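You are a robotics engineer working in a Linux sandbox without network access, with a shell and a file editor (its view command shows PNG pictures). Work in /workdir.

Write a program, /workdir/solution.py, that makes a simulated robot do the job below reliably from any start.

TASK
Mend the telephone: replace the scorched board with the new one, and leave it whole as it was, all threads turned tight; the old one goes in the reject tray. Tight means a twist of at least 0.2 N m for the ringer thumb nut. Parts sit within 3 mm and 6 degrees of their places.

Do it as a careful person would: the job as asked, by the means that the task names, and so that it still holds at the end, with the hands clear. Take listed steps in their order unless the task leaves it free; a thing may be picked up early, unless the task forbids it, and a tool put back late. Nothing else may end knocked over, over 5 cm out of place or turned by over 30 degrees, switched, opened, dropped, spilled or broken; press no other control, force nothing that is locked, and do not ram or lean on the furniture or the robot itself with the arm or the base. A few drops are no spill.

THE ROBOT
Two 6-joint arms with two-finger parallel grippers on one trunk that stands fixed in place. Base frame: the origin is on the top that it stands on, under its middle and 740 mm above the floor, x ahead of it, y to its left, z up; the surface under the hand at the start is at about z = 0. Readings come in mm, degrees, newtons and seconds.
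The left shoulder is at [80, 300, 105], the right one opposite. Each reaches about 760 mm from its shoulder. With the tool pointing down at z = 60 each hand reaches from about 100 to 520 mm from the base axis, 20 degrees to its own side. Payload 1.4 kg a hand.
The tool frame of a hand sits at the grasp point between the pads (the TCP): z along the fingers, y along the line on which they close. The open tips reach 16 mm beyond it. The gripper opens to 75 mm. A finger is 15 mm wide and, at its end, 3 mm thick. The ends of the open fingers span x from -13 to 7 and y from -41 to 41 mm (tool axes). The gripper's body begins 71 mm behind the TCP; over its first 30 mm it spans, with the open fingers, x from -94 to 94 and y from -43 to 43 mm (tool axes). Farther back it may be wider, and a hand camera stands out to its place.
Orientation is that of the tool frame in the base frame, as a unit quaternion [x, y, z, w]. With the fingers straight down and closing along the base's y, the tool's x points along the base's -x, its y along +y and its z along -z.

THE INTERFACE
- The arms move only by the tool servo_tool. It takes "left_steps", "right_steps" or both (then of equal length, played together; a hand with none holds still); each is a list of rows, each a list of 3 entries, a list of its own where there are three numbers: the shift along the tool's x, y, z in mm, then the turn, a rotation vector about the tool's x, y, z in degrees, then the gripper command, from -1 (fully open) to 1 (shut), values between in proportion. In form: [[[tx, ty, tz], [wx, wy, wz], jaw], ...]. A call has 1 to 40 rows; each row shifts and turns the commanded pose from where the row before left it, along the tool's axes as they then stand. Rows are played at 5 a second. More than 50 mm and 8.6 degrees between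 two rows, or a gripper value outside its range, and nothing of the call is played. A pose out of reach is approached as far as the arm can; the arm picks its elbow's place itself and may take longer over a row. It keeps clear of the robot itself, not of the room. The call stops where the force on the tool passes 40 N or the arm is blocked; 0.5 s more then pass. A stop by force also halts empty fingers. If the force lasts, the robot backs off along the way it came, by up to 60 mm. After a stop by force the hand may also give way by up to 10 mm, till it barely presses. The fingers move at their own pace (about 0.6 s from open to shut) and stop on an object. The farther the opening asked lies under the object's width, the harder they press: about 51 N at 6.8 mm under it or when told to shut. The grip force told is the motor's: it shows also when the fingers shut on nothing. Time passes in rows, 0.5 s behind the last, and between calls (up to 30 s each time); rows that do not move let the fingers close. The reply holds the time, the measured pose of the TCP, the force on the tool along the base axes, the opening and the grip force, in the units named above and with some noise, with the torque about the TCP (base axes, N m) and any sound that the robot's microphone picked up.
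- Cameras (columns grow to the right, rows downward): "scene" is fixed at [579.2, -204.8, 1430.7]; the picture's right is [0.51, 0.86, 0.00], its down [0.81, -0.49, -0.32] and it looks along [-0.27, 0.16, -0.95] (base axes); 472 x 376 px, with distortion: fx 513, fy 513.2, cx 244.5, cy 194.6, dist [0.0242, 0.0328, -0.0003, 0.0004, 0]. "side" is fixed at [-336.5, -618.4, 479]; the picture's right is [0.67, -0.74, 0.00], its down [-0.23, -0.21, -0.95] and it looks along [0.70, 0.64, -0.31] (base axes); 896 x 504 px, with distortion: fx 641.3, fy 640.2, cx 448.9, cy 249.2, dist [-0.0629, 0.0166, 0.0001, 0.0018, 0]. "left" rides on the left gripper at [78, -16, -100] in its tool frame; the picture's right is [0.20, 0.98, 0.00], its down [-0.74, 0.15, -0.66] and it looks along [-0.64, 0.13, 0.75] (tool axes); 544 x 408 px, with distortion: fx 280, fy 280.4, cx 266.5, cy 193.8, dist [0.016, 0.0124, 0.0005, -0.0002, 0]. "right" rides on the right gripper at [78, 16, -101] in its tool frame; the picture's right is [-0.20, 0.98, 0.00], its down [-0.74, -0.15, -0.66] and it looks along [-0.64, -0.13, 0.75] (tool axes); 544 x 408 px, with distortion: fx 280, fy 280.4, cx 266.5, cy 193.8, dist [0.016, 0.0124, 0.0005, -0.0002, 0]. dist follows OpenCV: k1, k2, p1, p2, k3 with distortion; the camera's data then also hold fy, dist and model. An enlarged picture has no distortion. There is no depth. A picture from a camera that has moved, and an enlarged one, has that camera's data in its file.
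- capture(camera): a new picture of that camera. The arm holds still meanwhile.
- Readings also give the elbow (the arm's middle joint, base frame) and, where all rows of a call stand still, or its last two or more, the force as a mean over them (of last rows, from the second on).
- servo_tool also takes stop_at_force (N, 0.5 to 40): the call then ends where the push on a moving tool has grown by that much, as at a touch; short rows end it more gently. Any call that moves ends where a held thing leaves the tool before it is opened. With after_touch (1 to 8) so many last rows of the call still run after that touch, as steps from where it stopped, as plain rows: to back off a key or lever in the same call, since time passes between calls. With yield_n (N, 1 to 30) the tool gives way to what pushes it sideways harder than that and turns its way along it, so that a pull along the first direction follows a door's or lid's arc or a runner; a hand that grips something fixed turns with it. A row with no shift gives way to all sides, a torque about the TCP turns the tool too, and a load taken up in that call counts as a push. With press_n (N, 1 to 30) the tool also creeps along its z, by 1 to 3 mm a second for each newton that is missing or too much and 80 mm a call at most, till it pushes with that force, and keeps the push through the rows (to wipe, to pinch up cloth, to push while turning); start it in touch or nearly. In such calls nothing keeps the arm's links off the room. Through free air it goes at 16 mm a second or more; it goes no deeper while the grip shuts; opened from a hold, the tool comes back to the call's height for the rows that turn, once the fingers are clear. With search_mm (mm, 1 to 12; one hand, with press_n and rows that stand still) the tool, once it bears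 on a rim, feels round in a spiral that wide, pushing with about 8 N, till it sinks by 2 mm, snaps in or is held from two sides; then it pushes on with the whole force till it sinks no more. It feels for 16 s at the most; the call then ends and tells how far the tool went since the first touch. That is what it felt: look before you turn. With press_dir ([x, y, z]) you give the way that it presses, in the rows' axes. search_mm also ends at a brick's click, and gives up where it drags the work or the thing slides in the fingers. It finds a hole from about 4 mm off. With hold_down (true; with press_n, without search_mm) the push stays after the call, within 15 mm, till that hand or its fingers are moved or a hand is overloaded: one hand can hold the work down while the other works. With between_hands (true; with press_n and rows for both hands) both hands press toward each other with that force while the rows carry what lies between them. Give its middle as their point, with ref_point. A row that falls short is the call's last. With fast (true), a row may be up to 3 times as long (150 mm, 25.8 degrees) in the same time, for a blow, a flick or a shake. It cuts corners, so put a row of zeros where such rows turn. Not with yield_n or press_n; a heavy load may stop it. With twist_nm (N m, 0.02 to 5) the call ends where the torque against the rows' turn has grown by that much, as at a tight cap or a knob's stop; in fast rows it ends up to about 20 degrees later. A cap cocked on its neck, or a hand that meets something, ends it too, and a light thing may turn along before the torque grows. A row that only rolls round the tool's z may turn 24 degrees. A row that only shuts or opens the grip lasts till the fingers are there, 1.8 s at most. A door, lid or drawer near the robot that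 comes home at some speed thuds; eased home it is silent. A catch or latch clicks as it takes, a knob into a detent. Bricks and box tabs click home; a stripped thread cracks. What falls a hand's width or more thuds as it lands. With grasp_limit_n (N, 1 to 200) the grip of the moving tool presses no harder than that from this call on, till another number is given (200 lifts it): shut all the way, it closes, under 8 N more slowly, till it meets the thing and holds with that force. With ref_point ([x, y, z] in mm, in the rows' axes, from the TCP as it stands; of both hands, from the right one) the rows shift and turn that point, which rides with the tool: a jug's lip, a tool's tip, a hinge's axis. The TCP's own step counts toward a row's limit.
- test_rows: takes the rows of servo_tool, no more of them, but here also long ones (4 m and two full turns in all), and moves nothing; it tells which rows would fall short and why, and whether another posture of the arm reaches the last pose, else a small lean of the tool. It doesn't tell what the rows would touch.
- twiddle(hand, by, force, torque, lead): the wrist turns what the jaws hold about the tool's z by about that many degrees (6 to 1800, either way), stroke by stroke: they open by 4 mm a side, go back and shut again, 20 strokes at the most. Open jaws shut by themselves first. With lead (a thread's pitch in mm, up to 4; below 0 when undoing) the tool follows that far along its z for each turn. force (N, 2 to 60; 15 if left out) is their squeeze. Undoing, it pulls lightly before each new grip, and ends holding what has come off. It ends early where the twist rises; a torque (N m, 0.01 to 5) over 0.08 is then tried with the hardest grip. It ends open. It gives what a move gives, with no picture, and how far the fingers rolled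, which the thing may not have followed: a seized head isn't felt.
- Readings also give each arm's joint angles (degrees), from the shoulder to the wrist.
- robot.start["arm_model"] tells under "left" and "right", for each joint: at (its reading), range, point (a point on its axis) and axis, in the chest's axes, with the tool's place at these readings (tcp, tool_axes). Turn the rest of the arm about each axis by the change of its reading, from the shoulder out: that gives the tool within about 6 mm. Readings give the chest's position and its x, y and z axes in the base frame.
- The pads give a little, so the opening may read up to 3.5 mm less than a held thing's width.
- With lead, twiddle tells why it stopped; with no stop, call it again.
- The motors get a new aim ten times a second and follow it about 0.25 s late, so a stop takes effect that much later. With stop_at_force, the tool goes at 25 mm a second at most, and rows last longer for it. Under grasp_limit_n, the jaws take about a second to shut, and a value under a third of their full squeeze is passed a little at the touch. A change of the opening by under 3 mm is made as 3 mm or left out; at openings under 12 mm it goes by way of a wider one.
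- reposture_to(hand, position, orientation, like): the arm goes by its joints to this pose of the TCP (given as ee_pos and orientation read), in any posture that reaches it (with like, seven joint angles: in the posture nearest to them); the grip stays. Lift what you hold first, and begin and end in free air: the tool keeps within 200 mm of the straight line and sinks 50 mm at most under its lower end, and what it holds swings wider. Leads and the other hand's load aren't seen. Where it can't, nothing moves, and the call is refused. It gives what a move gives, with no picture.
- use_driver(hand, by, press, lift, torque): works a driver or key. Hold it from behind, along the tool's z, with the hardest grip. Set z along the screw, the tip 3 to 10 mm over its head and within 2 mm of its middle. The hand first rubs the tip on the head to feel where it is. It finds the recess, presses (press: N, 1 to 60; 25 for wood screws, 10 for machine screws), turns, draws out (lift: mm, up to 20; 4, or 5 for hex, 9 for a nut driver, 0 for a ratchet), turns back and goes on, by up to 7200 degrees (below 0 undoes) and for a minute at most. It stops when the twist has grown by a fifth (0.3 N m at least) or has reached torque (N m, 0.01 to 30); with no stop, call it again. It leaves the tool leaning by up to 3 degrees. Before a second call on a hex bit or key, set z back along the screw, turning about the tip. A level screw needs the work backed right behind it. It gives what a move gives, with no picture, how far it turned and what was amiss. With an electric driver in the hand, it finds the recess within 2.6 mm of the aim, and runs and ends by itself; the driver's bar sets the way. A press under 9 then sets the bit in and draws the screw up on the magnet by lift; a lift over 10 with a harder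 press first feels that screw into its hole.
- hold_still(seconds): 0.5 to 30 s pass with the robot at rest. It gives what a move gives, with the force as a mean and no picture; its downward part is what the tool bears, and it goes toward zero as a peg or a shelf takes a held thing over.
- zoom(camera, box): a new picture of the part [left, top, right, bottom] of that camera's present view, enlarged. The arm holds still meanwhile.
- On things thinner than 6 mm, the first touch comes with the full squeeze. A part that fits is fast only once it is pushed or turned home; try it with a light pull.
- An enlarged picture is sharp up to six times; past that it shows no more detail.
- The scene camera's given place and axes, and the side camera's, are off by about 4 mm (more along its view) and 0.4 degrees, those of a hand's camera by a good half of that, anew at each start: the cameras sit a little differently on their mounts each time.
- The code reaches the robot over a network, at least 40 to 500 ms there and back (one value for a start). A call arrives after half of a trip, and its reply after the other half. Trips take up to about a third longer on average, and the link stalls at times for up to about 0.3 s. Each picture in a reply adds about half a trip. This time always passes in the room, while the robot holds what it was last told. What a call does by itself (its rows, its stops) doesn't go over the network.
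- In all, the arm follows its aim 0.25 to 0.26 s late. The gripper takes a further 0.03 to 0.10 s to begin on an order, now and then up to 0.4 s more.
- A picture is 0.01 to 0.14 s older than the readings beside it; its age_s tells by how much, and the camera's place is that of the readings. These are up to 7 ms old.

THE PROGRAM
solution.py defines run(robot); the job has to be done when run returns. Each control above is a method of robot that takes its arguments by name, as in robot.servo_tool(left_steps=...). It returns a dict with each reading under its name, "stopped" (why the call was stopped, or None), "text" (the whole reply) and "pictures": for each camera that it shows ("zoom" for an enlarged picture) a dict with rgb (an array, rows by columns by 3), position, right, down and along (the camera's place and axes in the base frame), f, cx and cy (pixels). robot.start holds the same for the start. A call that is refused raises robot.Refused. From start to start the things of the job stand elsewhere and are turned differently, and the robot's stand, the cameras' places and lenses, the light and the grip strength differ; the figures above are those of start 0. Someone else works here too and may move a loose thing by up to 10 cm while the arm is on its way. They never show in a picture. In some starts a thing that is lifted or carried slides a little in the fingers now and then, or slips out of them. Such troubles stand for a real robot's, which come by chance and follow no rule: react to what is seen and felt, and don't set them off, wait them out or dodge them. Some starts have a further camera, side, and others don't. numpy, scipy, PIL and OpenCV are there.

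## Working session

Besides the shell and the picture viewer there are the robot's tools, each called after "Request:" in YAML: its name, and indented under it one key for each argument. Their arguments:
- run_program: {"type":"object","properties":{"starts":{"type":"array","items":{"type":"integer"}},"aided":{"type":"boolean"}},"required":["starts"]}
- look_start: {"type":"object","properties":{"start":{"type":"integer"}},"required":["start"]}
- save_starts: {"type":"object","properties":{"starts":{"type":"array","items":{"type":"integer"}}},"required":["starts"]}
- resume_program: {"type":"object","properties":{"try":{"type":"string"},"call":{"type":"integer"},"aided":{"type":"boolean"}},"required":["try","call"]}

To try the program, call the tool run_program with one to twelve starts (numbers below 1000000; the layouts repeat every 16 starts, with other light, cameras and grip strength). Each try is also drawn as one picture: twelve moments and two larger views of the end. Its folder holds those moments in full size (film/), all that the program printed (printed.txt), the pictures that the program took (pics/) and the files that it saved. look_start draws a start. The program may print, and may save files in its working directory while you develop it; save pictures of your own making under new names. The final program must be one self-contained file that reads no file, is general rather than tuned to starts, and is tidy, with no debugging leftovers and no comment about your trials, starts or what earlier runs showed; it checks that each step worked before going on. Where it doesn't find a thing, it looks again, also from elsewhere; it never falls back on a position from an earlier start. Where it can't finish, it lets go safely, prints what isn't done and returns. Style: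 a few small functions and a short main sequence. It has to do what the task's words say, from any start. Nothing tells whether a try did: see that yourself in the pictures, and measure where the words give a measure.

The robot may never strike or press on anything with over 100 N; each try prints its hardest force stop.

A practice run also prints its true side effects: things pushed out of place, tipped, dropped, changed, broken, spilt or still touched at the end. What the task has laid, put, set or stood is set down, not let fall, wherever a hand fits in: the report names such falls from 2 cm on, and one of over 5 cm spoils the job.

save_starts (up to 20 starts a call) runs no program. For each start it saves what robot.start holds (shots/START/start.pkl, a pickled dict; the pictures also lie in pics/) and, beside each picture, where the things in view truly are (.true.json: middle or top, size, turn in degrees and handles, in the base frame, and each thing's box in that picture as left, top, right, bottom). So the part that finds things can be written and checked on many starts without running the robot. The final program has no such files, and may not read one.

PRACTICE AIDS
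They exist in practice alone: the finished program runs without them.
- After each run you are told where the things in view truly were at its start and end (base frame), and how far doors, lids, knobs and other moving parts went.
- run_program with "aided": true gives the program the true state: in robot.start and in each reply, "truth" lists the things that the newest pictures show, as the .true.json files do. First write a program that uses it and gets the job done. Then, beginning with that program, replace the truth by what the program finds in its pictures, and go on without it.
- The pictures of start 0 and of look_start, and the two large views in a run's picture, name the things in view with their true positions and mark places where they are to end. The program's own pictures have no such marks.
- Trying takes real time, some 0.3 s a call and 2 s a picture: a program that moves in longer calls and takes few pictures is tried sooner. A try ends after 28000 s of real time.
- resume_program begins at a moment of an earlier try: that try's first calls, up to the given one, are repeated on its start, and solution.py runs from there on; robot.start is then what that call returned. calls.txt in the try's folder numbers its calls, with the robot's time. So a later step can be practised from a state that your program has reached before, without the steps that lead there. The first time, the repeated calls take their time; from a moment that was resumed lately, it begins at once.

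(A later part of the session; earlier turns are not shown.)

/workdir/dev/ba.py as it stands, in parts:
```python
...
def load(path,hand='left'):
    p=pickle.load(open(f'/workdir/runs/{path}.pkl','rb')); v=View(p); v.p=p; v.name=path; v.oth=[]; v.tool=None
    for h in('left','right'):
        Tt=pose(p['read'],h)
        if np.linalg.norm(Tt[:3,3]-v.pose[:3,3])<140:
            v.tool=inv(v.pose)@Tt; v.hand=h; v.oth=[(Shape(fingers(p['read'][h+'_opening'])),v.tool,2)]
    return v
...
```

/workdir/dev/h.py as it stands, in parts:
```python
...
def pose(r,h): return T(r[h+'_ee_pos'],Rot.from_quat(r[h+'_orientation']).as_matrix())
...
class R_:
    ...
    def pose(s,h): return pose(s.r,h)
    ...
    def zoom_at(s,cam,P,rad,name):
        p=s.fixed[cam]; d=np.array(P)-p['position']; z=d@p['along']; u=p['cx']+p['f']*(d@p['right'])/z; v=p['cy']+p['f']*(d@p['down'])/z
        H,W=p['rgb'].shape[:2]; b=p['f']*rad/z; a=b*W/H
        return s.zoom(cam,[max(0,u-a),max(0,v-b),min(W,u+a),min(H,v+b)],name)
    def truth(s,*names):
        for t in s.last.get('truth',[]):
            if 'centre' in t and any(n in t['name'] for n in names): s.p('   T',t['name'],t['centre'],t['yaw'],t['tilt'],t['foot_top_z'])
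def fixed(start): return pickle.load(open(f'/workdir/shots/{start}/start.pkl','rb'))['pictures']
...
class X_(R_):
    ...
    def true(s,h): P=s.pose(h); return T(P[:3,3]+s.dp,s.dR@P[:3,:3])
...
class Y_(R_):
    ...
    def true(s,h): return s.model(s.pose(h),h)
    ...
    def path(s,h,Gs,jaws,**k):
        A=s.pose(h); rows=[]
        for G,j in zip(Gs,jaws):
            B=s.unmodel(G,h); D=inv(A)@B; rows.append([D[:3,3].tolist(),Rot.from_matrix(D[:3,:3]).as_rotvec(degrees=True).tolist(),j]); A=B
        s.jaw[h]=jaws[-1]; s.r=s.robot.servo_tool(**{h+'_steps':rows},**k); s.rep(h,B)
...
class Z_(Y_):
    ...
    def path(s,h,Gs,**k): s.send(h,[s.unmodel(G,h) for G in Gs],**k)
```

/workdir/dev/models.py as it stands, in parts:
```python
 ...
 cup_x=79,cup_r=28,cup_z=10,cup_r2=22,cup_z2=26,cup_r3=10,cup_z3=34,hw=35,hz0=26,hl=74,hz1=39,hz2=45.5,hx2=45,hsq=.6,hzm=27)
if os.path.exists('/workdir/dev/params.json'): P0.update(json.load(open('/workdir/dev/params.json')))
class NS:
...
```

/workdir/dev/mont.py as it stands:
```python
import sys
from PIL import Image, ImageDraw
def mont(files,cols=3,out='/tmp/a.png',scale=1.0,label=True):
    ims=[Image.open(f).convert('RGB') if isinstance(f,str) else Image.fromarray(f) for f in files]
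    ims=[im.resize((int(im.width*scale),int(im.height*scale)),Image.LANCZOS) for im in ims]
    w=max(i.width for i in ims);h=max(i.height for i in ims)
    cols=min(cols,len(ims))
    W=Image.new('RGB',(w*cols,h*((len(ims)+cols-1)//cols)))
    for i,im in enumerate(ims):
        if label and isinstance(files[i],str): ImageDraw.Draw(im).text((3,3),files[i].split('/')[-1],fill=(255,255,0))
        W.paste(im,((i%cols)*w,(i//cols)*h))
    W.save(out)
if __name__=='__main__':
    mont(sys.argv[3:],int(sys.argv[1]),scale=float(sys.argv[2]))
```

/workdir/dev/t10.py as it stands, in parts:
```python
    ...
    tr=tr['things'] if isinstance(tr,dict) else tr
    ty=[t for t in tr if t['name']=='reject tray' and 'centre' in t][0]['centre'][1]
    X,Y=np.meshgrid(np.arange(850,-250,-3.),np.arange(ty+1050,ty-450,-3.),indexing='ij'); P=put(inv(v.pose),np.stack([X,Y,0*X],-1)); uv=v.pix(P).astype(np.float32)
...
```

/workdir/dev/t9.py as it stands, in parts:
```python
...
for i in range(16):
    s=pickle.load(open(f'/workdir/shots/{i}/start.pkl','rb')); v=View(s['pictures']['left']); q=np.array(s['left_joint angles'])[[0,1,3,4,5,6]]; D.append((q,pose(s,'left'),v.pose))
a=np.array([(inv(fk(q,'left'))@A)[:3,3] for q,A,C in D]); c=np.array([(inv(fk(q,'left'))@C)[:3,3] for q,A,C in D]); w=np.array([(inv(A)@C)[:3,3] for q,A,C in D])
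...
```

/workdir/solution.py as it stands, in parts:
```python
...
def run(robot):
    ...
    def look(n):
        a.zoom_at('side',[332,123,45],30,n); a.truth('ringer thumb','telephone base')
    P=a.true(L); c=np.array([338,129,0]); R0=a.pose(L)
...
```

```bash
cd /workdir
cat > dev/p1_vision.py <<'E'
"""Mend the telephone: take it apart, swap the scorched board for the new one, and put it together again.

Things are found by matching solid models to pictures: roughly in the scene camera, exactly in a hand's camera.
Every close look also corrects the model of that arm, whose readings are some millimetres and degrees off.
Poses are 4x4 matrices in the base frame; lengths are in mm and angles in degrees.
"""
import cv2
import numpy as np
from numpy.linalg import inv, norm
from scipy.spatial import ConvexHull
from scipy.spatial.transform import Rotation


class Trouble(Exception):
    """A step did not work."""


# ---------------------------------------------------------------- poses

def spin(axis, angle):
    """The turn, or a stack of turns, about a coordinate axis."""
    c, s = np.cos(np.radians(angle)), np.sin(np.radians(angle))
    i, j = (axis + 1) % 3, (axis + 2) % 3
    M = np.zeros(np.shape(angle) + (4, 4))
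    M[..., axis, axis] = M[..., 3, 3] = 1
    M[..., i, i], M[..., j, j], M[..., j, i], M[..., i, j] = c, c, s, -s
    return M


def frame(point=(0, 0, 0), yaw=0.0):
    M = spin(2, yaw + np.zeros(np.shape(point)[:-1]))
    M[..., :3, 3] = point
    return M


def tool(point, heading, tilt):
    """A hand pointing down, its camera on the side away from the heading, its tips leaning toward the heading."""
    return frame(point, heading) @ spin(1, 180 - tilt)


def raised(M, height):
    return frame(np.multiply.outer(height, (0, 0, 1.0))) @ M


def motion(x):
    """The pose for a shift and a rotation vector."""
    M = frame(x[:3])
    M[:3, :3] = cv2.Rodrigues(np.radians(np.array(x[3:], float)))[0]
    return M


def change(A, B):
    """The shift and rotation vector from pose A to pose B, along A's axes."""
    M = inv(A) @ B
    return np.r_[M[:3, 3], Rotation.from_matrix(M[:3, :3]).as_rotvec(degrees=True)]


def put(M, points):
    return np.asarray(points, float) @ np.swapaxes(M[..., :3, :3], -1, -2) + (M[..., None, :3, 3] if np.ndim(points) > 1 else M[..., :3, 3])


def yaw_of(M):
    return np.degrees(np.arctan2(M[1, 0], M[0, 0]))


def lean_of(M):
    return np.degrees(np.arccos(np.clip(M[2, 2], -1, 1)))


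def level(M, height):
    return frame((M[0, 3], M[1, 3], height), yaw_of(M))


def spread(mm, degrees, about=None):
    """Covariance of a pose that may be off by so much along the axes of the pose about, and round its origin."""
    lever = np.eye(6)
    if about is not None:
        lever[:3, :3] = lever[3:, 3:] = about[:3, :3]
        lever[:3, 3:] = np.radians(np.cross(about[:3, 3], about[:3, :3].T).T)
    return lever @ np.diag(np.r_[np.broadcast_to(mm, 3), np.broadcast_to(degrees, 3)] ** 2.0) @ lever.T


# ---------------------------------------------------------------- matching models to pictures

TABLE_COLOUR = (120, 155, 190)
OPPONENT = np.array([[0.2, 0.2, 0.2], [1, -1, 0], [0.5, 0.5, -1]], np.float32).T
NO_EDGES, OUTLINE, CREASES = range(3)


def tone(rgb):
    """Brightness, red against green and yellow against blue; other light only adds a constant to each."""
    return np.log(np.asarray(rgb, np.float32) + 20) @ OPPONENT


class View:
    """A picture without distortion, with the camera's pose and a mask of what the robot itself hides."""

    def __init__(self, picture, pose=None):
        self.f, self.centre, self.rgb = picture["f"], np.array([picture["cx"], picture["cy"]]), picture["rgb"]
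        self.size = np.array(self.rgb.shape[1::-1])
        if "dist" in picture:
            lens = [np.array([[self.f, 0, picture["cx"]], [0, fy, picture["cy"]], [0, 0, 1]]) for fy in (picture["fy"], self.f)]
            maps = cv2.initUndistortRectifyMap(lens[0], np.array(picture["dist"], float), None, lens[1], self.rgb.shape[1::-1], cv2.CV_32FC1)
            self.rgb = cv2.remap(self.rgb, *maps, cv2.INTER_CUBIC, borderMode=cv2.BORDER_REPLICATE)
        self.pose = pose
        if pose is None:
            self.pose = frame(picture["position"])
            self.pose[:3, :3] = Rotation.from_matrix(np.c_[picture["right"], picture["down"], picture["along"]]).as_matrix()
        self.clear = np.pad(np.ones(self.size[::-1] - 8, np.uint8), 4)

    def pixels(self, points):
        P = put(inv(self.pose), points)
        return (self.f * P[..., :2] / np.maximum(P[..., 2:], 5) + self.centre).astype(np.float32)

    def cover(self, points, margin):
        """Mask out the convex body with these corners."""
        hull = cv2.convexHull(self.pixels(points).round().astype(np.int32))
        cv2.fillConvexPoly(self.clear, hull, 0)
        cv2.polylines(self.clear, [hull], True, 0, max(1, int(2 * margin * self.f / norm(points.mean(0) - self.pose[:3, 3]))))

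    def shows(self, uv):
        return sample(self.clear, uv, cv2.INTER_NEAREST) > 0


def sample(image, uv, how=cv2.INTER_LINEAR):
    grid = np.asarray(uv, np.float32).reshape(-1, uv.shape[-2], 2)
    return cv2.remap(image, grid, None, how).reshape(uv.shape[:-1] + image.shape[2:])


class Shape:
    """A rigid thing made of convex solids, each given as (corners, colour, which of its edges show)."""

    def __init__(self, solids):
        self.solids, self.tones = solids, tone([colour for _, colour, _ in solids])
        self.points = np.vstack([corners for corners, _, _ in solids])
        self.low, self.high = self.points.min(0), self.points.max(0)
        planes, edges = [], []
        for k, (corners, _, kind) in enumerate(solids):
            hull = ConvexHull(corners)
            normals, ends = hull.equations[:, :3], corners[hull.simplices]
            planes.append(hull.equations[np.unique(hull.equations.round(3), axis=0, return_index=True)[1]])
            for c, beside in enumerate(hull.neighbors.T):
                cos = (normals * normals[beside]).sum(1)
                rows = np.c_[ends[:, c - 1], ends[:, c - 2], normals, normals[beside], (cos < 0.6) & (kind == CREASES), np.full(len(cos), k)]
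                edges.append(rows[(beside > np.arange(len(cos))) & (cos < 0.9999) & (kind != NO_EDGES)])
        self.planes, self.edges = np.vstack(planes).astype(np.float32), np.vstack(edges)
        self.first = np.cumsum([0] + [len(p) for p in planes[:-1]])

    def cast(self, eye, points):
        """At what share of the way from the eye to each point each solid is met; inf where it is missed."""
        rate = (points - eye).astype(np.float32) @ self.planes[:, :3].T
        rate[rate == 0] = 1e-9
        share = -(self.planes @ np.r_[eye, 1]).astype(np.float32) / rate
        near = np.maximum.reduceat(np.where(rate < 0, share, -np.inf), self.first, 1)
        far = np.minimum.reduceat(np.where(rate > 0, share, np.inf), self.first, 1)
        return np.where((near < far) & (near > 0), near, np.inf)


def in_sight(view, points, others):
    """Which points no other thing hides; others holds (shape, pose)."""
    free = np.ones(len(points), bool)
    for shape, M in others:
        back = inv(M)
        free[free] = shape.cast(put(back, view.pose[:3, 3]), put(back, points[free])).min(1) > 0.997
    return free


def outline(view, shape, M, others):
    """Points along the edges of a thing that show in the view, and the edges' directions, in the thing's frame."""
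    eye = put(inv(M), view.pose[:3, 3])
    E = shape.edges
    front = [((eye - E[:, :3]) * E[:, k:k + 3]).sum(1) > 0 for k in (6, 9)]
    E = E[(front[0] != front[1]) | (front[0] & (E[:, 12] > 0))]
    along, middle = E[:, 3:6] - E[:, :3], (E[:, :3] + E[:, 3:6]) / 2 - eye
    count = np.minimum(norm(np.cross(along, middle), axis=1) / norm(middle, axis=1) ** 2 * view.f / 4, 400)
    total = np.r_[0, np.cumsum(count)]
    at = np.arange(0.5, max(total[-1], 1))
    k = np.minimum(np.searchsorted(total, at), len(E)) - 1
    P = E[k, :3] + along[k] * ((at - total[k]) / count[k])[:, None]
    keep = view.shows(view.pixels(put(M, P)))
    P, k = P[keep], k[keep]
    met = shape.cast(eye, P)
    met[np.arange(len(P)), E[k, 13].astype(int)] = np.inf
    keep = (met.min(1) > 1 - 0.4 / norm(P - eye, axis=1)) & in_sight(view, put(M, P), others)
    return P[keep], along[k[keep]] / norm(along[k[keep]], axis=1)[:, None]


def edge_peaks(view, soft, uv, normals, reach):
    """Strength and offset of the picture's edges along a search line through each point."""
    k = np.arange(-reach - 2, reach + 3)
    line = uv[:, None] + k[:, None] * normals[:, None]
    beside = 1.2 * normals[:, None, ::-1] * (1, -1)
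    left, middle, right = (sample(soft, line + side * beside) for side in (-1, 0, 1))
    mean = (left + middle + right) / 3
    slope = norm(mean[:, 2:] - mean[:, :-2], axis=2)
    before, here, after = slope[:, :-2], slope[:, 1:-1], slope[:, 2:]
    peak = (here > before) & (here >= after) & view.shows(line[:, 2:-2])
    strength = np.maximum(here - norm(left - right, axis=2)[:, 2:-2] / 1.2, 0) / (mean[:, 2:-2].mean(2) + 40) * peak
    return strength / (strength + 0.15), k[2:-2] + peak * 0.5 * (before - after) / np.minimum(before + after - 2 * here, -1e-6)


def fit(view, shape, expected, cov, others=(), start=None, reaches=(12, 6, 3)):
    """Move a thing's model onto the picture's edges. Gives the pose, its covariance and how well the edges agree."""
    soft = cv2.GaussianBlur(view.rgb.astype(np.float32), (0, 0), 0.7)
    M, prior = expected if start is None else start, inv(cov)
    for reach in reaches:
        P, along = outline(view, shape, M, others)
        if len(P) < 20:
            return expected, cov, 0.0
        uv, seen = view.pixels(put(M, P)), inv(view.pose) @ M
        normals = (view.pixels(put(M, P + 0.3 * along)) - uv)[:, ::-1] * (1, -1)
        normals /= norm(normals, axis=1)[:, None] + 1e-9
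        strength, offset = edge_peaks(view, soft, uv, normals, reach)
        C = put(seen, P)
        pull = (np.c_[normals, -(normals * C[:, :2]).sum(1) / C[:, 2]] * view.f / C[:, 2:]) @ seen[:3, :3]
        J, x, off = np.c_[pull, np.radians(np.cross(P, pull))], np.zeros(6), change(expected, M)
        for sigma in np.geomspace(reach * 0.7, max(reach * 0.25, 0.8), 6):
            votes = strength * np.exp(-0.5 * ((offset - (J @ x)[:, None]) / sigma) ** 2)
            weight, wanted = votes.max(1), offset[np.arange(len(P)), votes.argmax(1)]
            H = (J.T * weight) @ J / 4 + prior
            x = np.linalg.solve(H, J.T @ (weight * wanted) / 4 - prior @ off)
        M = M @ motion(x)
    return M, inv(H), float(weight.mean())


def speckles(view, shape, M, others, count):
    """Points in sight on a thing and on the table round it, with the tones that they should have."""
    eye, rim = put(inv(M), view.pose[:3, 3]), np.r_[np.full(2, 8 + 0.06 * norm(shape.high - shape.low)), 0]
    P = np.random.default_rng(0).uniform(shape.low - rim, shape.high + rim, (count, 3))
    met = shape.cast(eye, P)
    on = np.isfinite(met.min(1))
    P = put(M, eye + (P - eye) * np.where(on, met.min(1), -eye[2] / np.minimum(P[:, 2] - eye[2], -1))[:, None])
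    keep = in_sight(view, P, others)
    return P[keep], np.where(on[:, None], shape.tones[met.argmin(1)], tone(TABLE_COLOUR))[keep]


def scan(view, shape, M, radius, turns, step, others=(), count=400):
    """The best match by colour among poses shifted over the table and turned. Gives its score (1 at best) and pose."""
    grid = np.arange(-(radius // step), radius // step + 1) * step
    shifts = np.stack(np.meshgrid(grid, grid, 0), -1).reshape(-1, 3)
    shifts = shifts[norm(shifts, axis=1) <= radius]
    tones = cv2.GaussianBlur(tone(view.rgb), (0, 0), max(0.8, 0.4 * step * view.f / norm(M[:3, 3] - view.pose[:3, 3])))
    best = (0.0, M)
    for turned in M @ spin(2, np.array(turns, float)):
        P, wanted = speckles(view, shape, turned, others, count)
        if len(P) < 30:
            continue
        uv = view.pixels(P + shifts[:, None])
        w = view.shows(uv).astype(np.float32)[..., None]
        n = w.sum(1, keepdims=True) + 1e-3
        a, b = ((t - (t * w).sum(1, keepdims=True) / n) * w for t in (sample(tones, uv), wanted))
        score = 2 * (a * b).sum((1, 2)) / ((a * a + b * b).sum((1, 2)) + 1e-3) * np.minimum(n.ravel() / len(P) / 0.4, 1)
        if score.max() > best[0]:
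            best = (float(score.max()), frame(shifts[score.argmax()]) @ turned)
    return best


E
cat > dev/p2_models.py <<'E'
# ---------------------------------------------------------------- the things
# Each has its origin in the middle of its underside. The telephone's x runs along the handset, its y to the rear.

CREAM, DARK, STEEL, WHITE = (190, 175, 135), (50, 50, 54), (160, 160, 165), (205, 203, 198)


def rect(width, depth, z, x=0, y=0, corner=0):
    sx, sy = np.array([1, -1, -1, 1]), np.array([1, 1, -1, -1])
    return np.vstack([np.c_[x + sx * (width / 2 - corner * (1 - np.cos(a))), y + sy * (depth / 2 - corner * (1 - np.sin(a))), np.full(4, z)]
                      for a in np.linspace(0, np.pi / 2, 4 if corner else 1)])


def box(width, depth, low, high, x=0, y=0, corner=0):
    return np.vstack([rect(width, depth, z, x, y, corner) for z in (low, high)])


def lathe(profile, x=0, y=0, sides=20):
    a = np.arange(sides) * 2 * np.pi / sides
    return np.vstack([np.c_[x + r * np.cos(a), y + r * np.sin(a), np.full(sides, z)] for r, z in profile])


def base_solids():
    posts = [(lathe([(3.2, 14.5), (3.2, 28), (1.7, 32)], x, y, 12), STEEL, OUTLINE) for x in (-52, 52) for y in (-50, 62)]
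    return [(box(156, 216, 0, 11.2, corner=9.5), (45, 48, 56), CREASES), (box(147.8, 207.6, 11.2, 14.5, corner=6.5), STEEL, OUTLINE)] + posts


def board_solids(transformer):
    solids = [(box(124, 160, 0, 2), (45, 110, 55)), (box(27.7, 21.5, 2, 23.7, 0, 7.8), transformer),
              (lathe([(5, 2), (5, 11.9)], 48, 12.7, 12), DARK), (box(17.7, 7, 2, 4.6, 47, -13.8), DARK)]
    solids += [(lathe([(5, 2), (5, 11.5)], -48, y, 12), (30, 55, 120)) for y in (-1.3, 16.7)]
    solids += [(lathe([(7, 2), (7, 2.1)], x, y, 16), WHITE) for x in (-52, 52) for y in (-55, 57)]
    return [(corners, colour, OUTLINE) for corners, colour in solids]


def ringer_solids():
    bells = [(lathe([(20, 5), (20.5, 13.3), (17.4, 19.9), (4, 23)], x), (165, 130, 45), OUTLINE) for x in (-22.4, 22.4)]
    coil = lathe([(4.9, -10.6), (4.9, 10.6)], 8, -17, 12)[:, ::-1]
    return [(box(122, 44, 0, 3), STEEL, OUTLINE), (coil, (160, 75, 35), OUTLINE)] + bells


def nut_solids():
    return [(lathe([(12, 25), (12, 35)]), DARK, OUTLINE), (lathe([(6.7, 0), (6.7, 25)]), DARK, OUTLINE),
            (lathe([(3.1, 34.9), (3.1, 35.1)], sides=12), (10, 10, 10), OUTLINE)]


def keypad_solids():
    face = frame((0, 0, 31.1)) @ spin(0, 12)
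    keys = [(put(face, box(11.7, 11.7, 0, 4.3, 17 * i, 17.3 * j - 0.3)), WHITE, OUTLINE) for i in (-1, 0, 1) for j in (-1.5, -0.5, 0.5, 1.5)]
    return [(np.vstack([rect(55.2, 72.4, 0), put(face, rect(55.2, 74, 0))]), DARK, OUTLINE), (box(122, 21, 0, 2.6), STEEL, OUTLINE)] + keys


def housing_solids():
    def roof(corners):
        return corners + np.outer(np.minimum(54.8, 51 + 0.214 * corners[:, 1]), (0, 0, 1))

    eaves = np.vstack([rect(156, 216, -4.3, corner=9), rect(156, 0, -4.3, y=18), rect(147, 207, 0, corner=6), rect(147, 0, 0, y=18)])
    solids = [(np.vstack([rect(156, 216, 0, corner=9), roof(eaves)]), CREAM, OUTLINE), (roof(box(59.2, 77.2, 0, 0.2, y=-50.2)), DARK, OUTLINE),
              (roof(box(50, 10.7, 0, 0.2, y=2)), WHITE, OUTLINE), (box(72, 21.3, 54.8, 81.2, y=52), CREAM, CREASES)]
    for x in (-36.1, 36.1):
        solids.append((np.vstack([rect(13.3, 66.4, 54.8, x, 52), rect(13.3, 54.7, 84, x, 52)]), CREAM, CREASES))
        solids += [(np.vstack([rect(13.3, 7.7, 84, x, 52 + s * 23.5), rect(13.3, 3.7, 99, x, 52 + s * 25)]), CREAM, CREASES) for s in (-1, 1)]
    return solids


def handset_solids():
    ring = lathe([(1, 0)], sides=16)
    ring = np.sign(ring) * abs(ring) ** 0.6
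    handle = np.vstack([np.c_[np.full(16, x), 17.2 * ring[:, 0], (top + 26 + (top - 26) * ring[:, 1]) / 2]
                        for x, top in ((-74, 44.4), (-45, 47.5), (45, 47.5), (74, 44.4))])
    return [(handle, CREAM, OUTLINE)] + [(lathe([(28, 0), (28, 11), (25.8, 26.5), (16, 38.9)], x, sides=24), CREAM, OUTLINE) for x in (-79, 79)]


def finger_solids(opening):
    """The fingers' tips and shanks in the tool frame."""
    sections = [(15, -6.2, 3.9, 2.6), (-8.3, -24.6, 2.8, 9.1), (-64, -66, 8, 31)]
    rings = [np.array([(x, opening / 2 + y, z) for x, y in ((front, 0), (back, 0), (back, thick), (front, min(thick, 8)))])
             for z, front, back, thick in sections]
    return [(np.vstack(rings[k:k + 2]) * (1, side, 1), DARK, OUTLINE) for k in (0, 1) for side in (-1, 1)]


NUTS = ("left nut", "right nut")
SHAPES = {name: Shape(solids) for name, solids in {
    "base": base_solids(), "scorched board": board_solids((40, 36, 34)) + [(lathe([(34, 2), (34, 2.1)], 0, 5, 12), (55, 48, 42), NO_EDGES)],
    "new board": board_solids((190, 145, 30)), "ringer": ringer_solids(), "left nut": nut_solids(), "right nut": nut_solids(),
    "keypad": keypad_solids(), "housing": housing_solids(), "handset": handset_solids(),
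    "pad": [(box(140, 180, 0, 8, corner=4), (185, 115, 130), OUTLINE)], "tray": [(box(180, 220, 0, 32, corner=12), (170, 45, 40), OUTLINE)],
    "leaflet": [(put(frame((0, -96, 0)) @ spin(0, -24), box(420, 3, 0, 290)), (200, 198, 188), OUTLINE)]}.items()}
SEATS = {"scorched board": (0, 5, 18), "new board": (0, 5, 18), "ringer": (0, 62, 20), "left nut": (-52, 62, 23), "right nut": (52, 62, 23),
         "keypad": (0, -50, 20), "housing": (0, 0, 12), "handset": (0, 52, 71)}


def joined(parts):
    """One shape from several things, given as {name: pose in the new shape's frame}."""
    return Shape([(put(M, corners), colour, kind) for name, M in parts.items() for corners, colour, kind in SHAPES[name].solids])


E
cat > dev/build.sh <<'E'
#!/bin/sh
cd /workdir/dev; cat p[0-9]_*.py > prog.py
E
chmod +x dev/build.sh; dev/build.sh
cat > dev/dv.py <<'E'
"""dev helpers for prog"""
import sys,pickle,json,time,glob; sys.path.insert(0,'/workdir/dev')
import prog; from prog import *
from mont import mont
np.set_printoptions(precision=2, suppress=True, linewidth=170)
def draw(view,items,scale=2,mask=True):
    im=view.rgb.copy()
    if mask: im[view.clear==0]=im[view.clear==0]*0.6+np.array([0,50,50])
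    im=cv2.resize(im,None,fx=scale,fy=scale,interpolation=cv2.INTER_CUBIC)
    for k,(shape,M) in enumerate(items):
        P,D=outline(view,shape,M,[(s,N) for s,N in items if N is not M])
        if len(P):
          for u,v in (view.pixels(put(M,P))+.5)*scale-.5: cv2.circle(im,(int(round(u*16)),int(round(v*16))),9,[(255,0,255),(255,255,0),(0,255,255)][k%3],-1,cv2.LINE_AA,4)
    return im
NAMES={'telephone base':'base','telephone housing':'housing','telephone handset':'handset','telephone keypad':'keypad','bell ringer':'ringer','scorched board':'scorched board','new board':'new board','antistatic pad':'pad','reject tray':'tray','leaflet':'leaflet','ringer thumb nut':'nut'}
def truths(tr):
    out={}
    for t in tr:
        if 'centre' in t and t['name'] in NAMES:
            out.setdefault(NAMES[t['name']],[]).append((frame([*t['centre'][:2],t['foot_top_z'][0]],t['yaw']),t['tilt']))
    return out
def start(i):
    s=pickle.load(open(f'/workdir/shots/{i}/start.pkl','rb')); T={}
    for f in glob.glob(f'/workdir/shots/{i}/pics/*.true.json'):
        tr=json.load(open(f)); tr=tr['things'] if isinstance(tr,dict) else tr
        for k,v in truths(tr).items(): T.setdefault(k,[]).extend(m for m,_ in v)
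    if 'base' not in T: T['base']=[level(T['housing'][0],0)]
    return s,{k:min(v,key=lambda m:norm(m[:2,3]-T['base'][0][:2,3])) for k,v in T.items()}
E
cat > dev/t11.py <<'E'
from dv import *
ims=[]
for i in (0,1,3,6,9,12):
    s,T=start(i); v=View(s['pictures']['scene' if i else 'side'])
    ims.append(draw(v,[(SHAPES[n],T[n]) for n in('leaflet','tray','pad','new board','housing','handset') if n in T],1.5 if i else 0.8))
mont(ims,3)
E
cd dev; python3 t11.py
```

```text
(no output)
```

View /tmp/a.png

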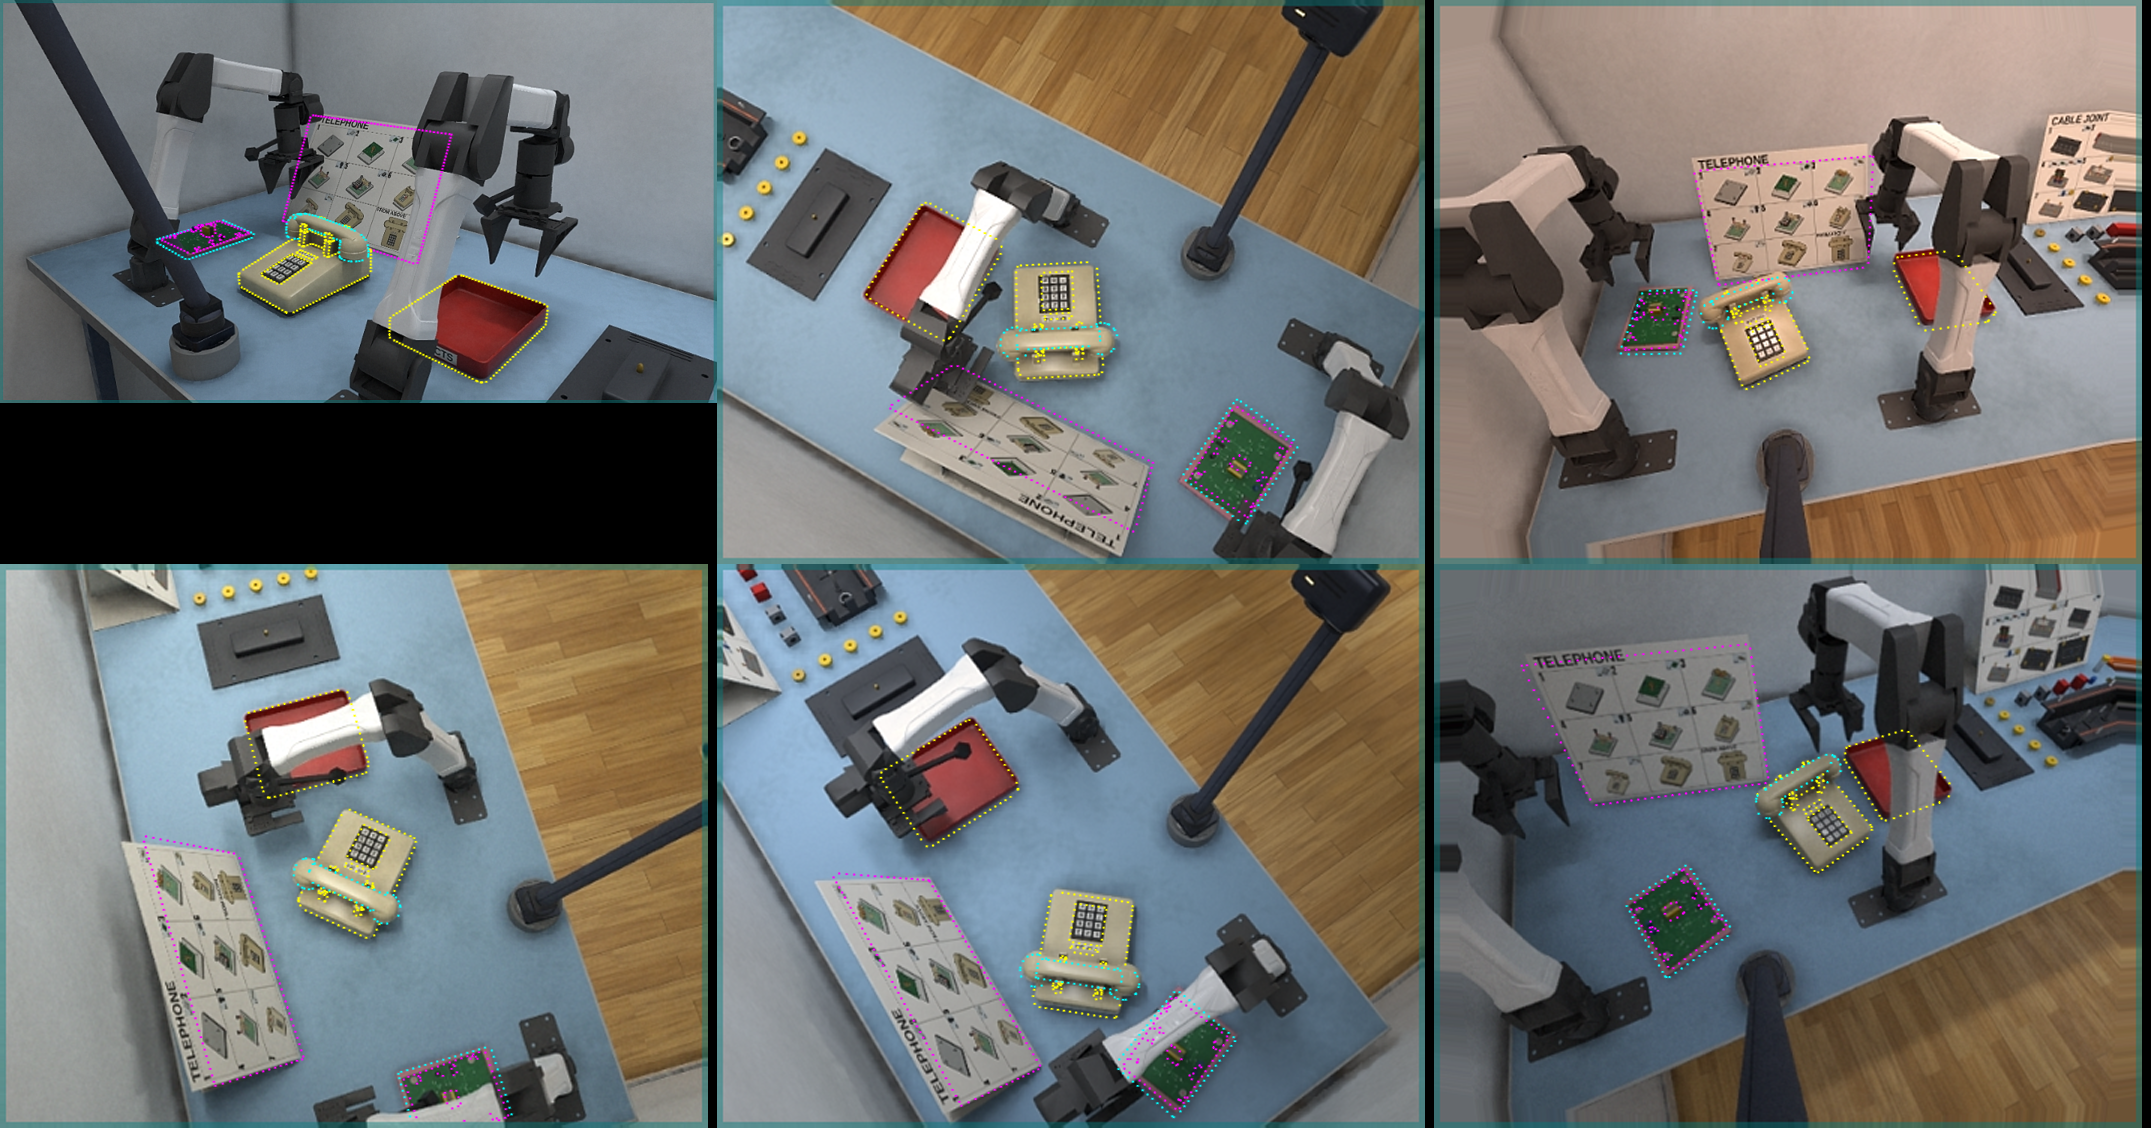

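```bash
cd /workdir/dev; python3 - <<'E'
s=open('p2_models.py').read()
s=s.replace("spin(0, -24), box(420, 3, 0, 290)","spin(0, -28), box(420, 3, 0, 300)")
open('p2_models.py','w').write(s)
s=open('p1_vision.py').read()
a=s.index('class View:'); b=s.index('    def pixels(')
s=s[:a]+'''class View:
    """A picture without distortion, with the camera's pose and a mask of where it shows the room."""

    def __init__(self, picture, pose=None):
        self.f, self.centre, self.rgb = picture["f"], np.array([picture["cx"], picture["cy"]]), picture["rgb"]
        self.clear = np.pad(np.ones(np.subtract(self.rgb.shape[:2], 6), np.uint8), 3)
        if "dist" in picture:
            lens = [np.array([[self.f, 0, picture["cx"]], [0, fy, picture["cy"]], [0, 0, 1]]) for fy in (picture["fy"], self.f)]
            maps = cv2.initUndistortRectifyMap(lens[0], np.array(picture["dist"], float), None, lens[1], self.clear.shape[::-1], cv2.CV_32FC1)
            self.rgb = cv2.remap(self.rgb, *maps, cv2.INTER_CUBIC, borderMode=cv2.BORDER_REPLICATE)
            self.clear &= cv2.remap(self.clear, *maps, cv2.INTER_NEAREST)
        self.pose = pose
        if pose is None:
            self.pose = frame(picture["position"])
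            self.pose[:3, :3] = Rotation.from_matrix(np.c_[picture["right"], picture["down"], picture["along"]]).as_matrix()

'''+s[b:]
open('p1_vision.py','w').write(s)
E
./build.sh; cat > t12.py <<'E'
from dv import *
for i in range(16):
    s,T=start(i); print(i,[(k,p.get('model'),round(p['f']),np.array(p['dist'])) for k,p in s['pictures'].items() if k in('scene',)],'side' in s['pictures'],s['pictures']['scene']['position'],s['left_ee_pos'],s['right_ee_pos'],s['chest position'])
print(s['arm_model']['left'])
E
python3 t12.py
```

```text
0 [('scene', 'radial', 513, array([ 0.02,  0.03, -0.  ,  0.  ,  0.  ]))] True [ 579.2 -204.8 1430.7] [395.3, 296.9, 120.4] [396.6, -296.8, 122.0] [0.0, -0.2, 105.1]
1 [('scene', 'radial', 513, array([ 0.02,  0.03, -0.  ,  0.  ,  0.  ]))] True [ 507.6    1.  1465.9] [397.4, 296.6, 124.7] [399.3, -297.2, 127.7] [0.0, -0.1, 105.0]
2 [('scene', 'radial', 204, array([ 0.02,  0.03, -0.  ,  0.  ,  0.  ]))] True [-90.8  14.9 631.3] [397.5, 296.3, 108.9] [398.4, -296.3, 121.6] [0.0, -0.0, 105.0]
3 [('scene', 'radial', 200, array([ 0.02,  0.03, -0.  ,  0.  ,  0.  ]))] True [-85.5 -11.9 636.9] [396.4, 296.7, 116.6] [396.5, -296.6, 122.1] [-0.1, -0.1, 104.9]
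4 [('scene', 'radial', 513, array([ 0.02,  0.03, -0.  ,  0.  ,  0.  ]))] True [ 472.4  770.  1498.3] [189.2, 625.6, 118.2] [397.1, -296.8, 122.2] [-0.0, 0.0, 105.0]
5 [('scene', 'radial', 248, array([ 0.02,  0.03, -0.  ,  0.  ,  0.  ]))] True [-100.3   52.2  642.4] [397.0, 296.8, 117.1] [395.9, -296.7, 122.5] [0.0, -0.1, 104.8]
6 [('scene', 'radial', 513, array([ 0.02,  0.03, -0.  ,  0.  ,  0.  ]))] True [ 391.9  189.8 1489.2] [396.0, 296.7, 116.2] [396.4, -296.8, 121.9] [0.0, -0.1, 104.8]
7 [('scene', 'radial', 192, array([ 0.02,  0.03, -0.  ,  0.  ,  0.  ]))] True [-102.4   47.6  635.9] [387.1, 220.7, 126.2] [396.4, -296.5, 122.0] [0.0, 0.2, 105.1]
8 [('scene', 'radial', 513, array([ 0.02,  0.03, -0.  ,  0.  ,  0.  ]))] True [ 483.5  225.1 1464.2] [396.7, 296.8, 117.1] [396.8, -296.5, 121.6] [0.0, -0.0, 105.0]
9 [('scene', 'radial', 513, array([ 0.02,  0.03, -0.  ,  0.  ,  0.  ]))] True [ 468.4  310.5 1451.6] [396.5, 296.5, 116.4] [397.6, -296.3, 121.6] [-0.1, -0.0, 105.1]
10 [('scene', 'radial', 513, array([ 0.02,  0.03, -0.  ,  0.  ,  0.  ]))] True [ 543.2 -153.3 1474.9] [398.5, 296.2, 115.7] [398.9, -296.9, 129.4] [0.1, -0.1, 105.0]
11 [('scene', 'radial', 445, array([ 0.02,  0.03, -0.  ,  0.  ,  0.  ]))] True [ 540.1   37.5 1139.7] [397.1, 296.7, 116.1] [396.7, -296.3, 121.9] [-0.1, 0.2, 105.1]
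12 [('scene', 'radial', 219, array([ 0.02,  0.03, -0.  ,  0.  ,  0.  ]))] True [-98.9 -24.3 626. ] [396.1, 297.0, 117.1] [396.6, -296.9, 122.2] [-0.0, 0.1, 105.0]
13 [('scene', 'radial', 463, array([ 0.02,  0.03, -0.  ,  0.  ,  0.  ]))] True [ 525.4 -209.6 1135.2] [397.8, 296.9, 125.8] [398.5, -297.3, 126.9] [-0.0, 0.1, 104.9]
14 [('scene', 'radial', 513, array([ 0.02,  0.03, -0.  ,  0.  ,  0.  ]))] True [ -32.  -134.9 1067.1] [396.0, 296.7, 116.7] [396.8, -297.3, 121.6] [-0.0, 0.1, 105.1]
15 [('scene', 'radial', 215, array([ 0.02,  0.03, -0.  ,  0.  ,  0.  ]))] True [-106.6   18.   618. ] [397.7, 296.0, 105.3] [396.9, -297.1, 123.3] [-0.2, -0.1, 105.2]
{'at': [0.42, 25.14, 0.0, 78.36, 77.15, 89.62, 0.35], 'range': [[-148.0, 173.0], [-88.0, 118.0], [0.0, 0.0], [2.0, 175.0], [-88.0, 88.0], [2.0, 178.0], [-118.0, 118.0]], 'point': [[60.0, 300.0, -40.9], [80.0, 299.8, 0.0], [80.0, 299.8, 0.0], [192.2, 299.0, 239.0], [444.4, 297.2, 240.2], [483.1, 296.9, 165.7], [443.2, 297.0, 130.9]], 'axis': [[0.0, 0.0, -1.0], [0.0073, 1.0, 0.0], [0.0, 0.0, 0.0], [0.0073, 1.0, 0.0], [0.0073, 1.0, 0.0], [0.9999, -0.0073, -0.0114], [0.0114, 0.0066, 0.9999]], 'slides': [False, False, False, False, False, False, False], 'tcp': [397.7, 296.2, 0.4], 'tool_axes': [[-0.9999, 0.0013, 0.0114], [0.0012, 1.0, -0.0066], [-0.0114, -0.0066, -0.9999]]}
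```

```bash
cd /workdir/dev; cat > p3_arm.py <<'E'
# ---------------------------------------------------------------- the arms
# Joints: azimuth, shoulder, elbow, wrist pitch, wrist swing, roll.

JOINT_LIMITS = np.array([[-140, -70, 10, -88, -75, -118], [140, 100, 170, 88, 75, 118]])


def links(q):
    """Poses of upper arm, forearm, wrist and tool, seen from the arm's foot; q may be a stack."""
    q = np.moveaxis(q, -1, 0)
    upper = spin(2, q[0]) @ frame((20, 0, 105)) @ spin(1, q[1])
    fore = upper @ frame((0, 0, 264)) @ spin(1, q[2] - 90)
    wrist = fore @ frame((245, 0, 60)) @ spin(1, q[3] + 90)
    return upper, fore, wrist, wrist @ frame((0, 0, 74)) @ spin(0, -q[4]) @ spin(2, q[5]) @ frame((44, 0, 166.25))


def joints(M):
    """The inverse of links for a tool pose or a stack of them; NaN where it is out of reach."""
    x, z = M[..., :3, 0], M[..., :3, 2]
    wrist = M[..., :3, 3] - 166.25 * z - 44 * x
    azimuth = np.arctan2(wrist[..., 1], wrist[..., 0])
    out, across = (np.stack([np.cos(a), np.sin(a), 0 * a], -1) for a in (azimuth, azimuth + np.pi / 2))
    pitch = np.arctan2((z * out).sum(-1), z[..., 2]) % (2 * np.pi)
    unrolled = np.cross(across, np.sin(pitch)[..., None] * out + np.multiply.outer(np.cos(pitch), (0, 0, 1)))
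    roll = np.arctan2((np.cross(unrolled, x) * z).sum(-1), (unrolled * x).sum(-1))
    r, h = (wrist * out).sum(-1) - 74 * np.sin(pitch) - 20, wrist[..., 2] - 74 * np.cos(pitch) - 105
    span, upper, fore = np.hypot(r, h), 264, np.hypot(245, 60)
    with np.errstate(invalid="ignore"):
        shoulder = np.arctan2(r, h) - np.arccos((upper ** 2 + span ** 2 - fore ** 2) / (2 * upper * span))
        elbow = np.pi - np.arccos((upper ** 2 + fore ** 2 - span ** 2) / (2 * upper * fore)) + np.arctan2(60, 245)
    return np.degrees(np.stack([azimuth, shoulder, elbow, pitch - shoulder - elbow, np.arcsin((z * across).sum(-1)), roll], -1))


def leeway(q):
    """Degrees left to the nearest joint limit; below zero where there is no such posture."""
    return np.nan_to_num(np.minimum(q - JOINT_LIMITS[0], JOINT_LIMITS[1] - q).min(-1), nan=-99)


E
./build.sh; cat > ../solution.py <<'E'
import sys; sys.path.insert(0,'/workdir/dev')
from dv import *
def run(robot):
    log=open('log.txt','w')
    for h,y in(('left',300),('right',-300)):
        foot=frame((60,y,0))
        def rd(r): M=frame(r[h+'_ee_pos']); M[:3,:3]=Rotation.from_quat(r[h+'_orientation']).as_matrix(); return joints(inv(foot)@M)
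        q0=rd(robot.start); st={'q':q0}
        def go(q,n=3):
            P=links(np.linspace(st['q'],q,n+1))[3]; rows=[[c[:3].tolist(),c[3:].tolist(),-1] for c in map(change,P[:-1],P[1:])]
            r=robot.servo_tool(**{h+'_steps':rows}); st['q']=q; st['r']=r; return rd(r)-q
        print(h,'zero',go(q0,1),file=log)
        q1=q0.copy(); q1[1:4]=(15,75,75); print('up',go(q1,6),file=log)
        q1[1:4]=(0,95,80); print('in',go(q1,8),file=log)
        d=np.array([5,5,5,5,5,5.]); go(q1+d)
        a=go(q1); fa=st['r'][h+'_force']; go(q1-d); b=go(q1); fb=st['r'][h+'_force']; print('half',(a-b)/2,'mean',(a+b)/2,fa,fb,file=log)
        r=robot.hold_still(seconds=2); print('creep',rd(r)-q1-b,file=log)
        go(q1+d); a=go(q1,12); go(q1-d); b=go(q1,12); print('slow',(a-b)/2,'mean',(a+b)/2,file=log)
        for k in range(4): print('  step',go(q1-0.3*(k+1),1)-0.3*(k+1)-b,file=log)
E
```

```text
(no output)
```

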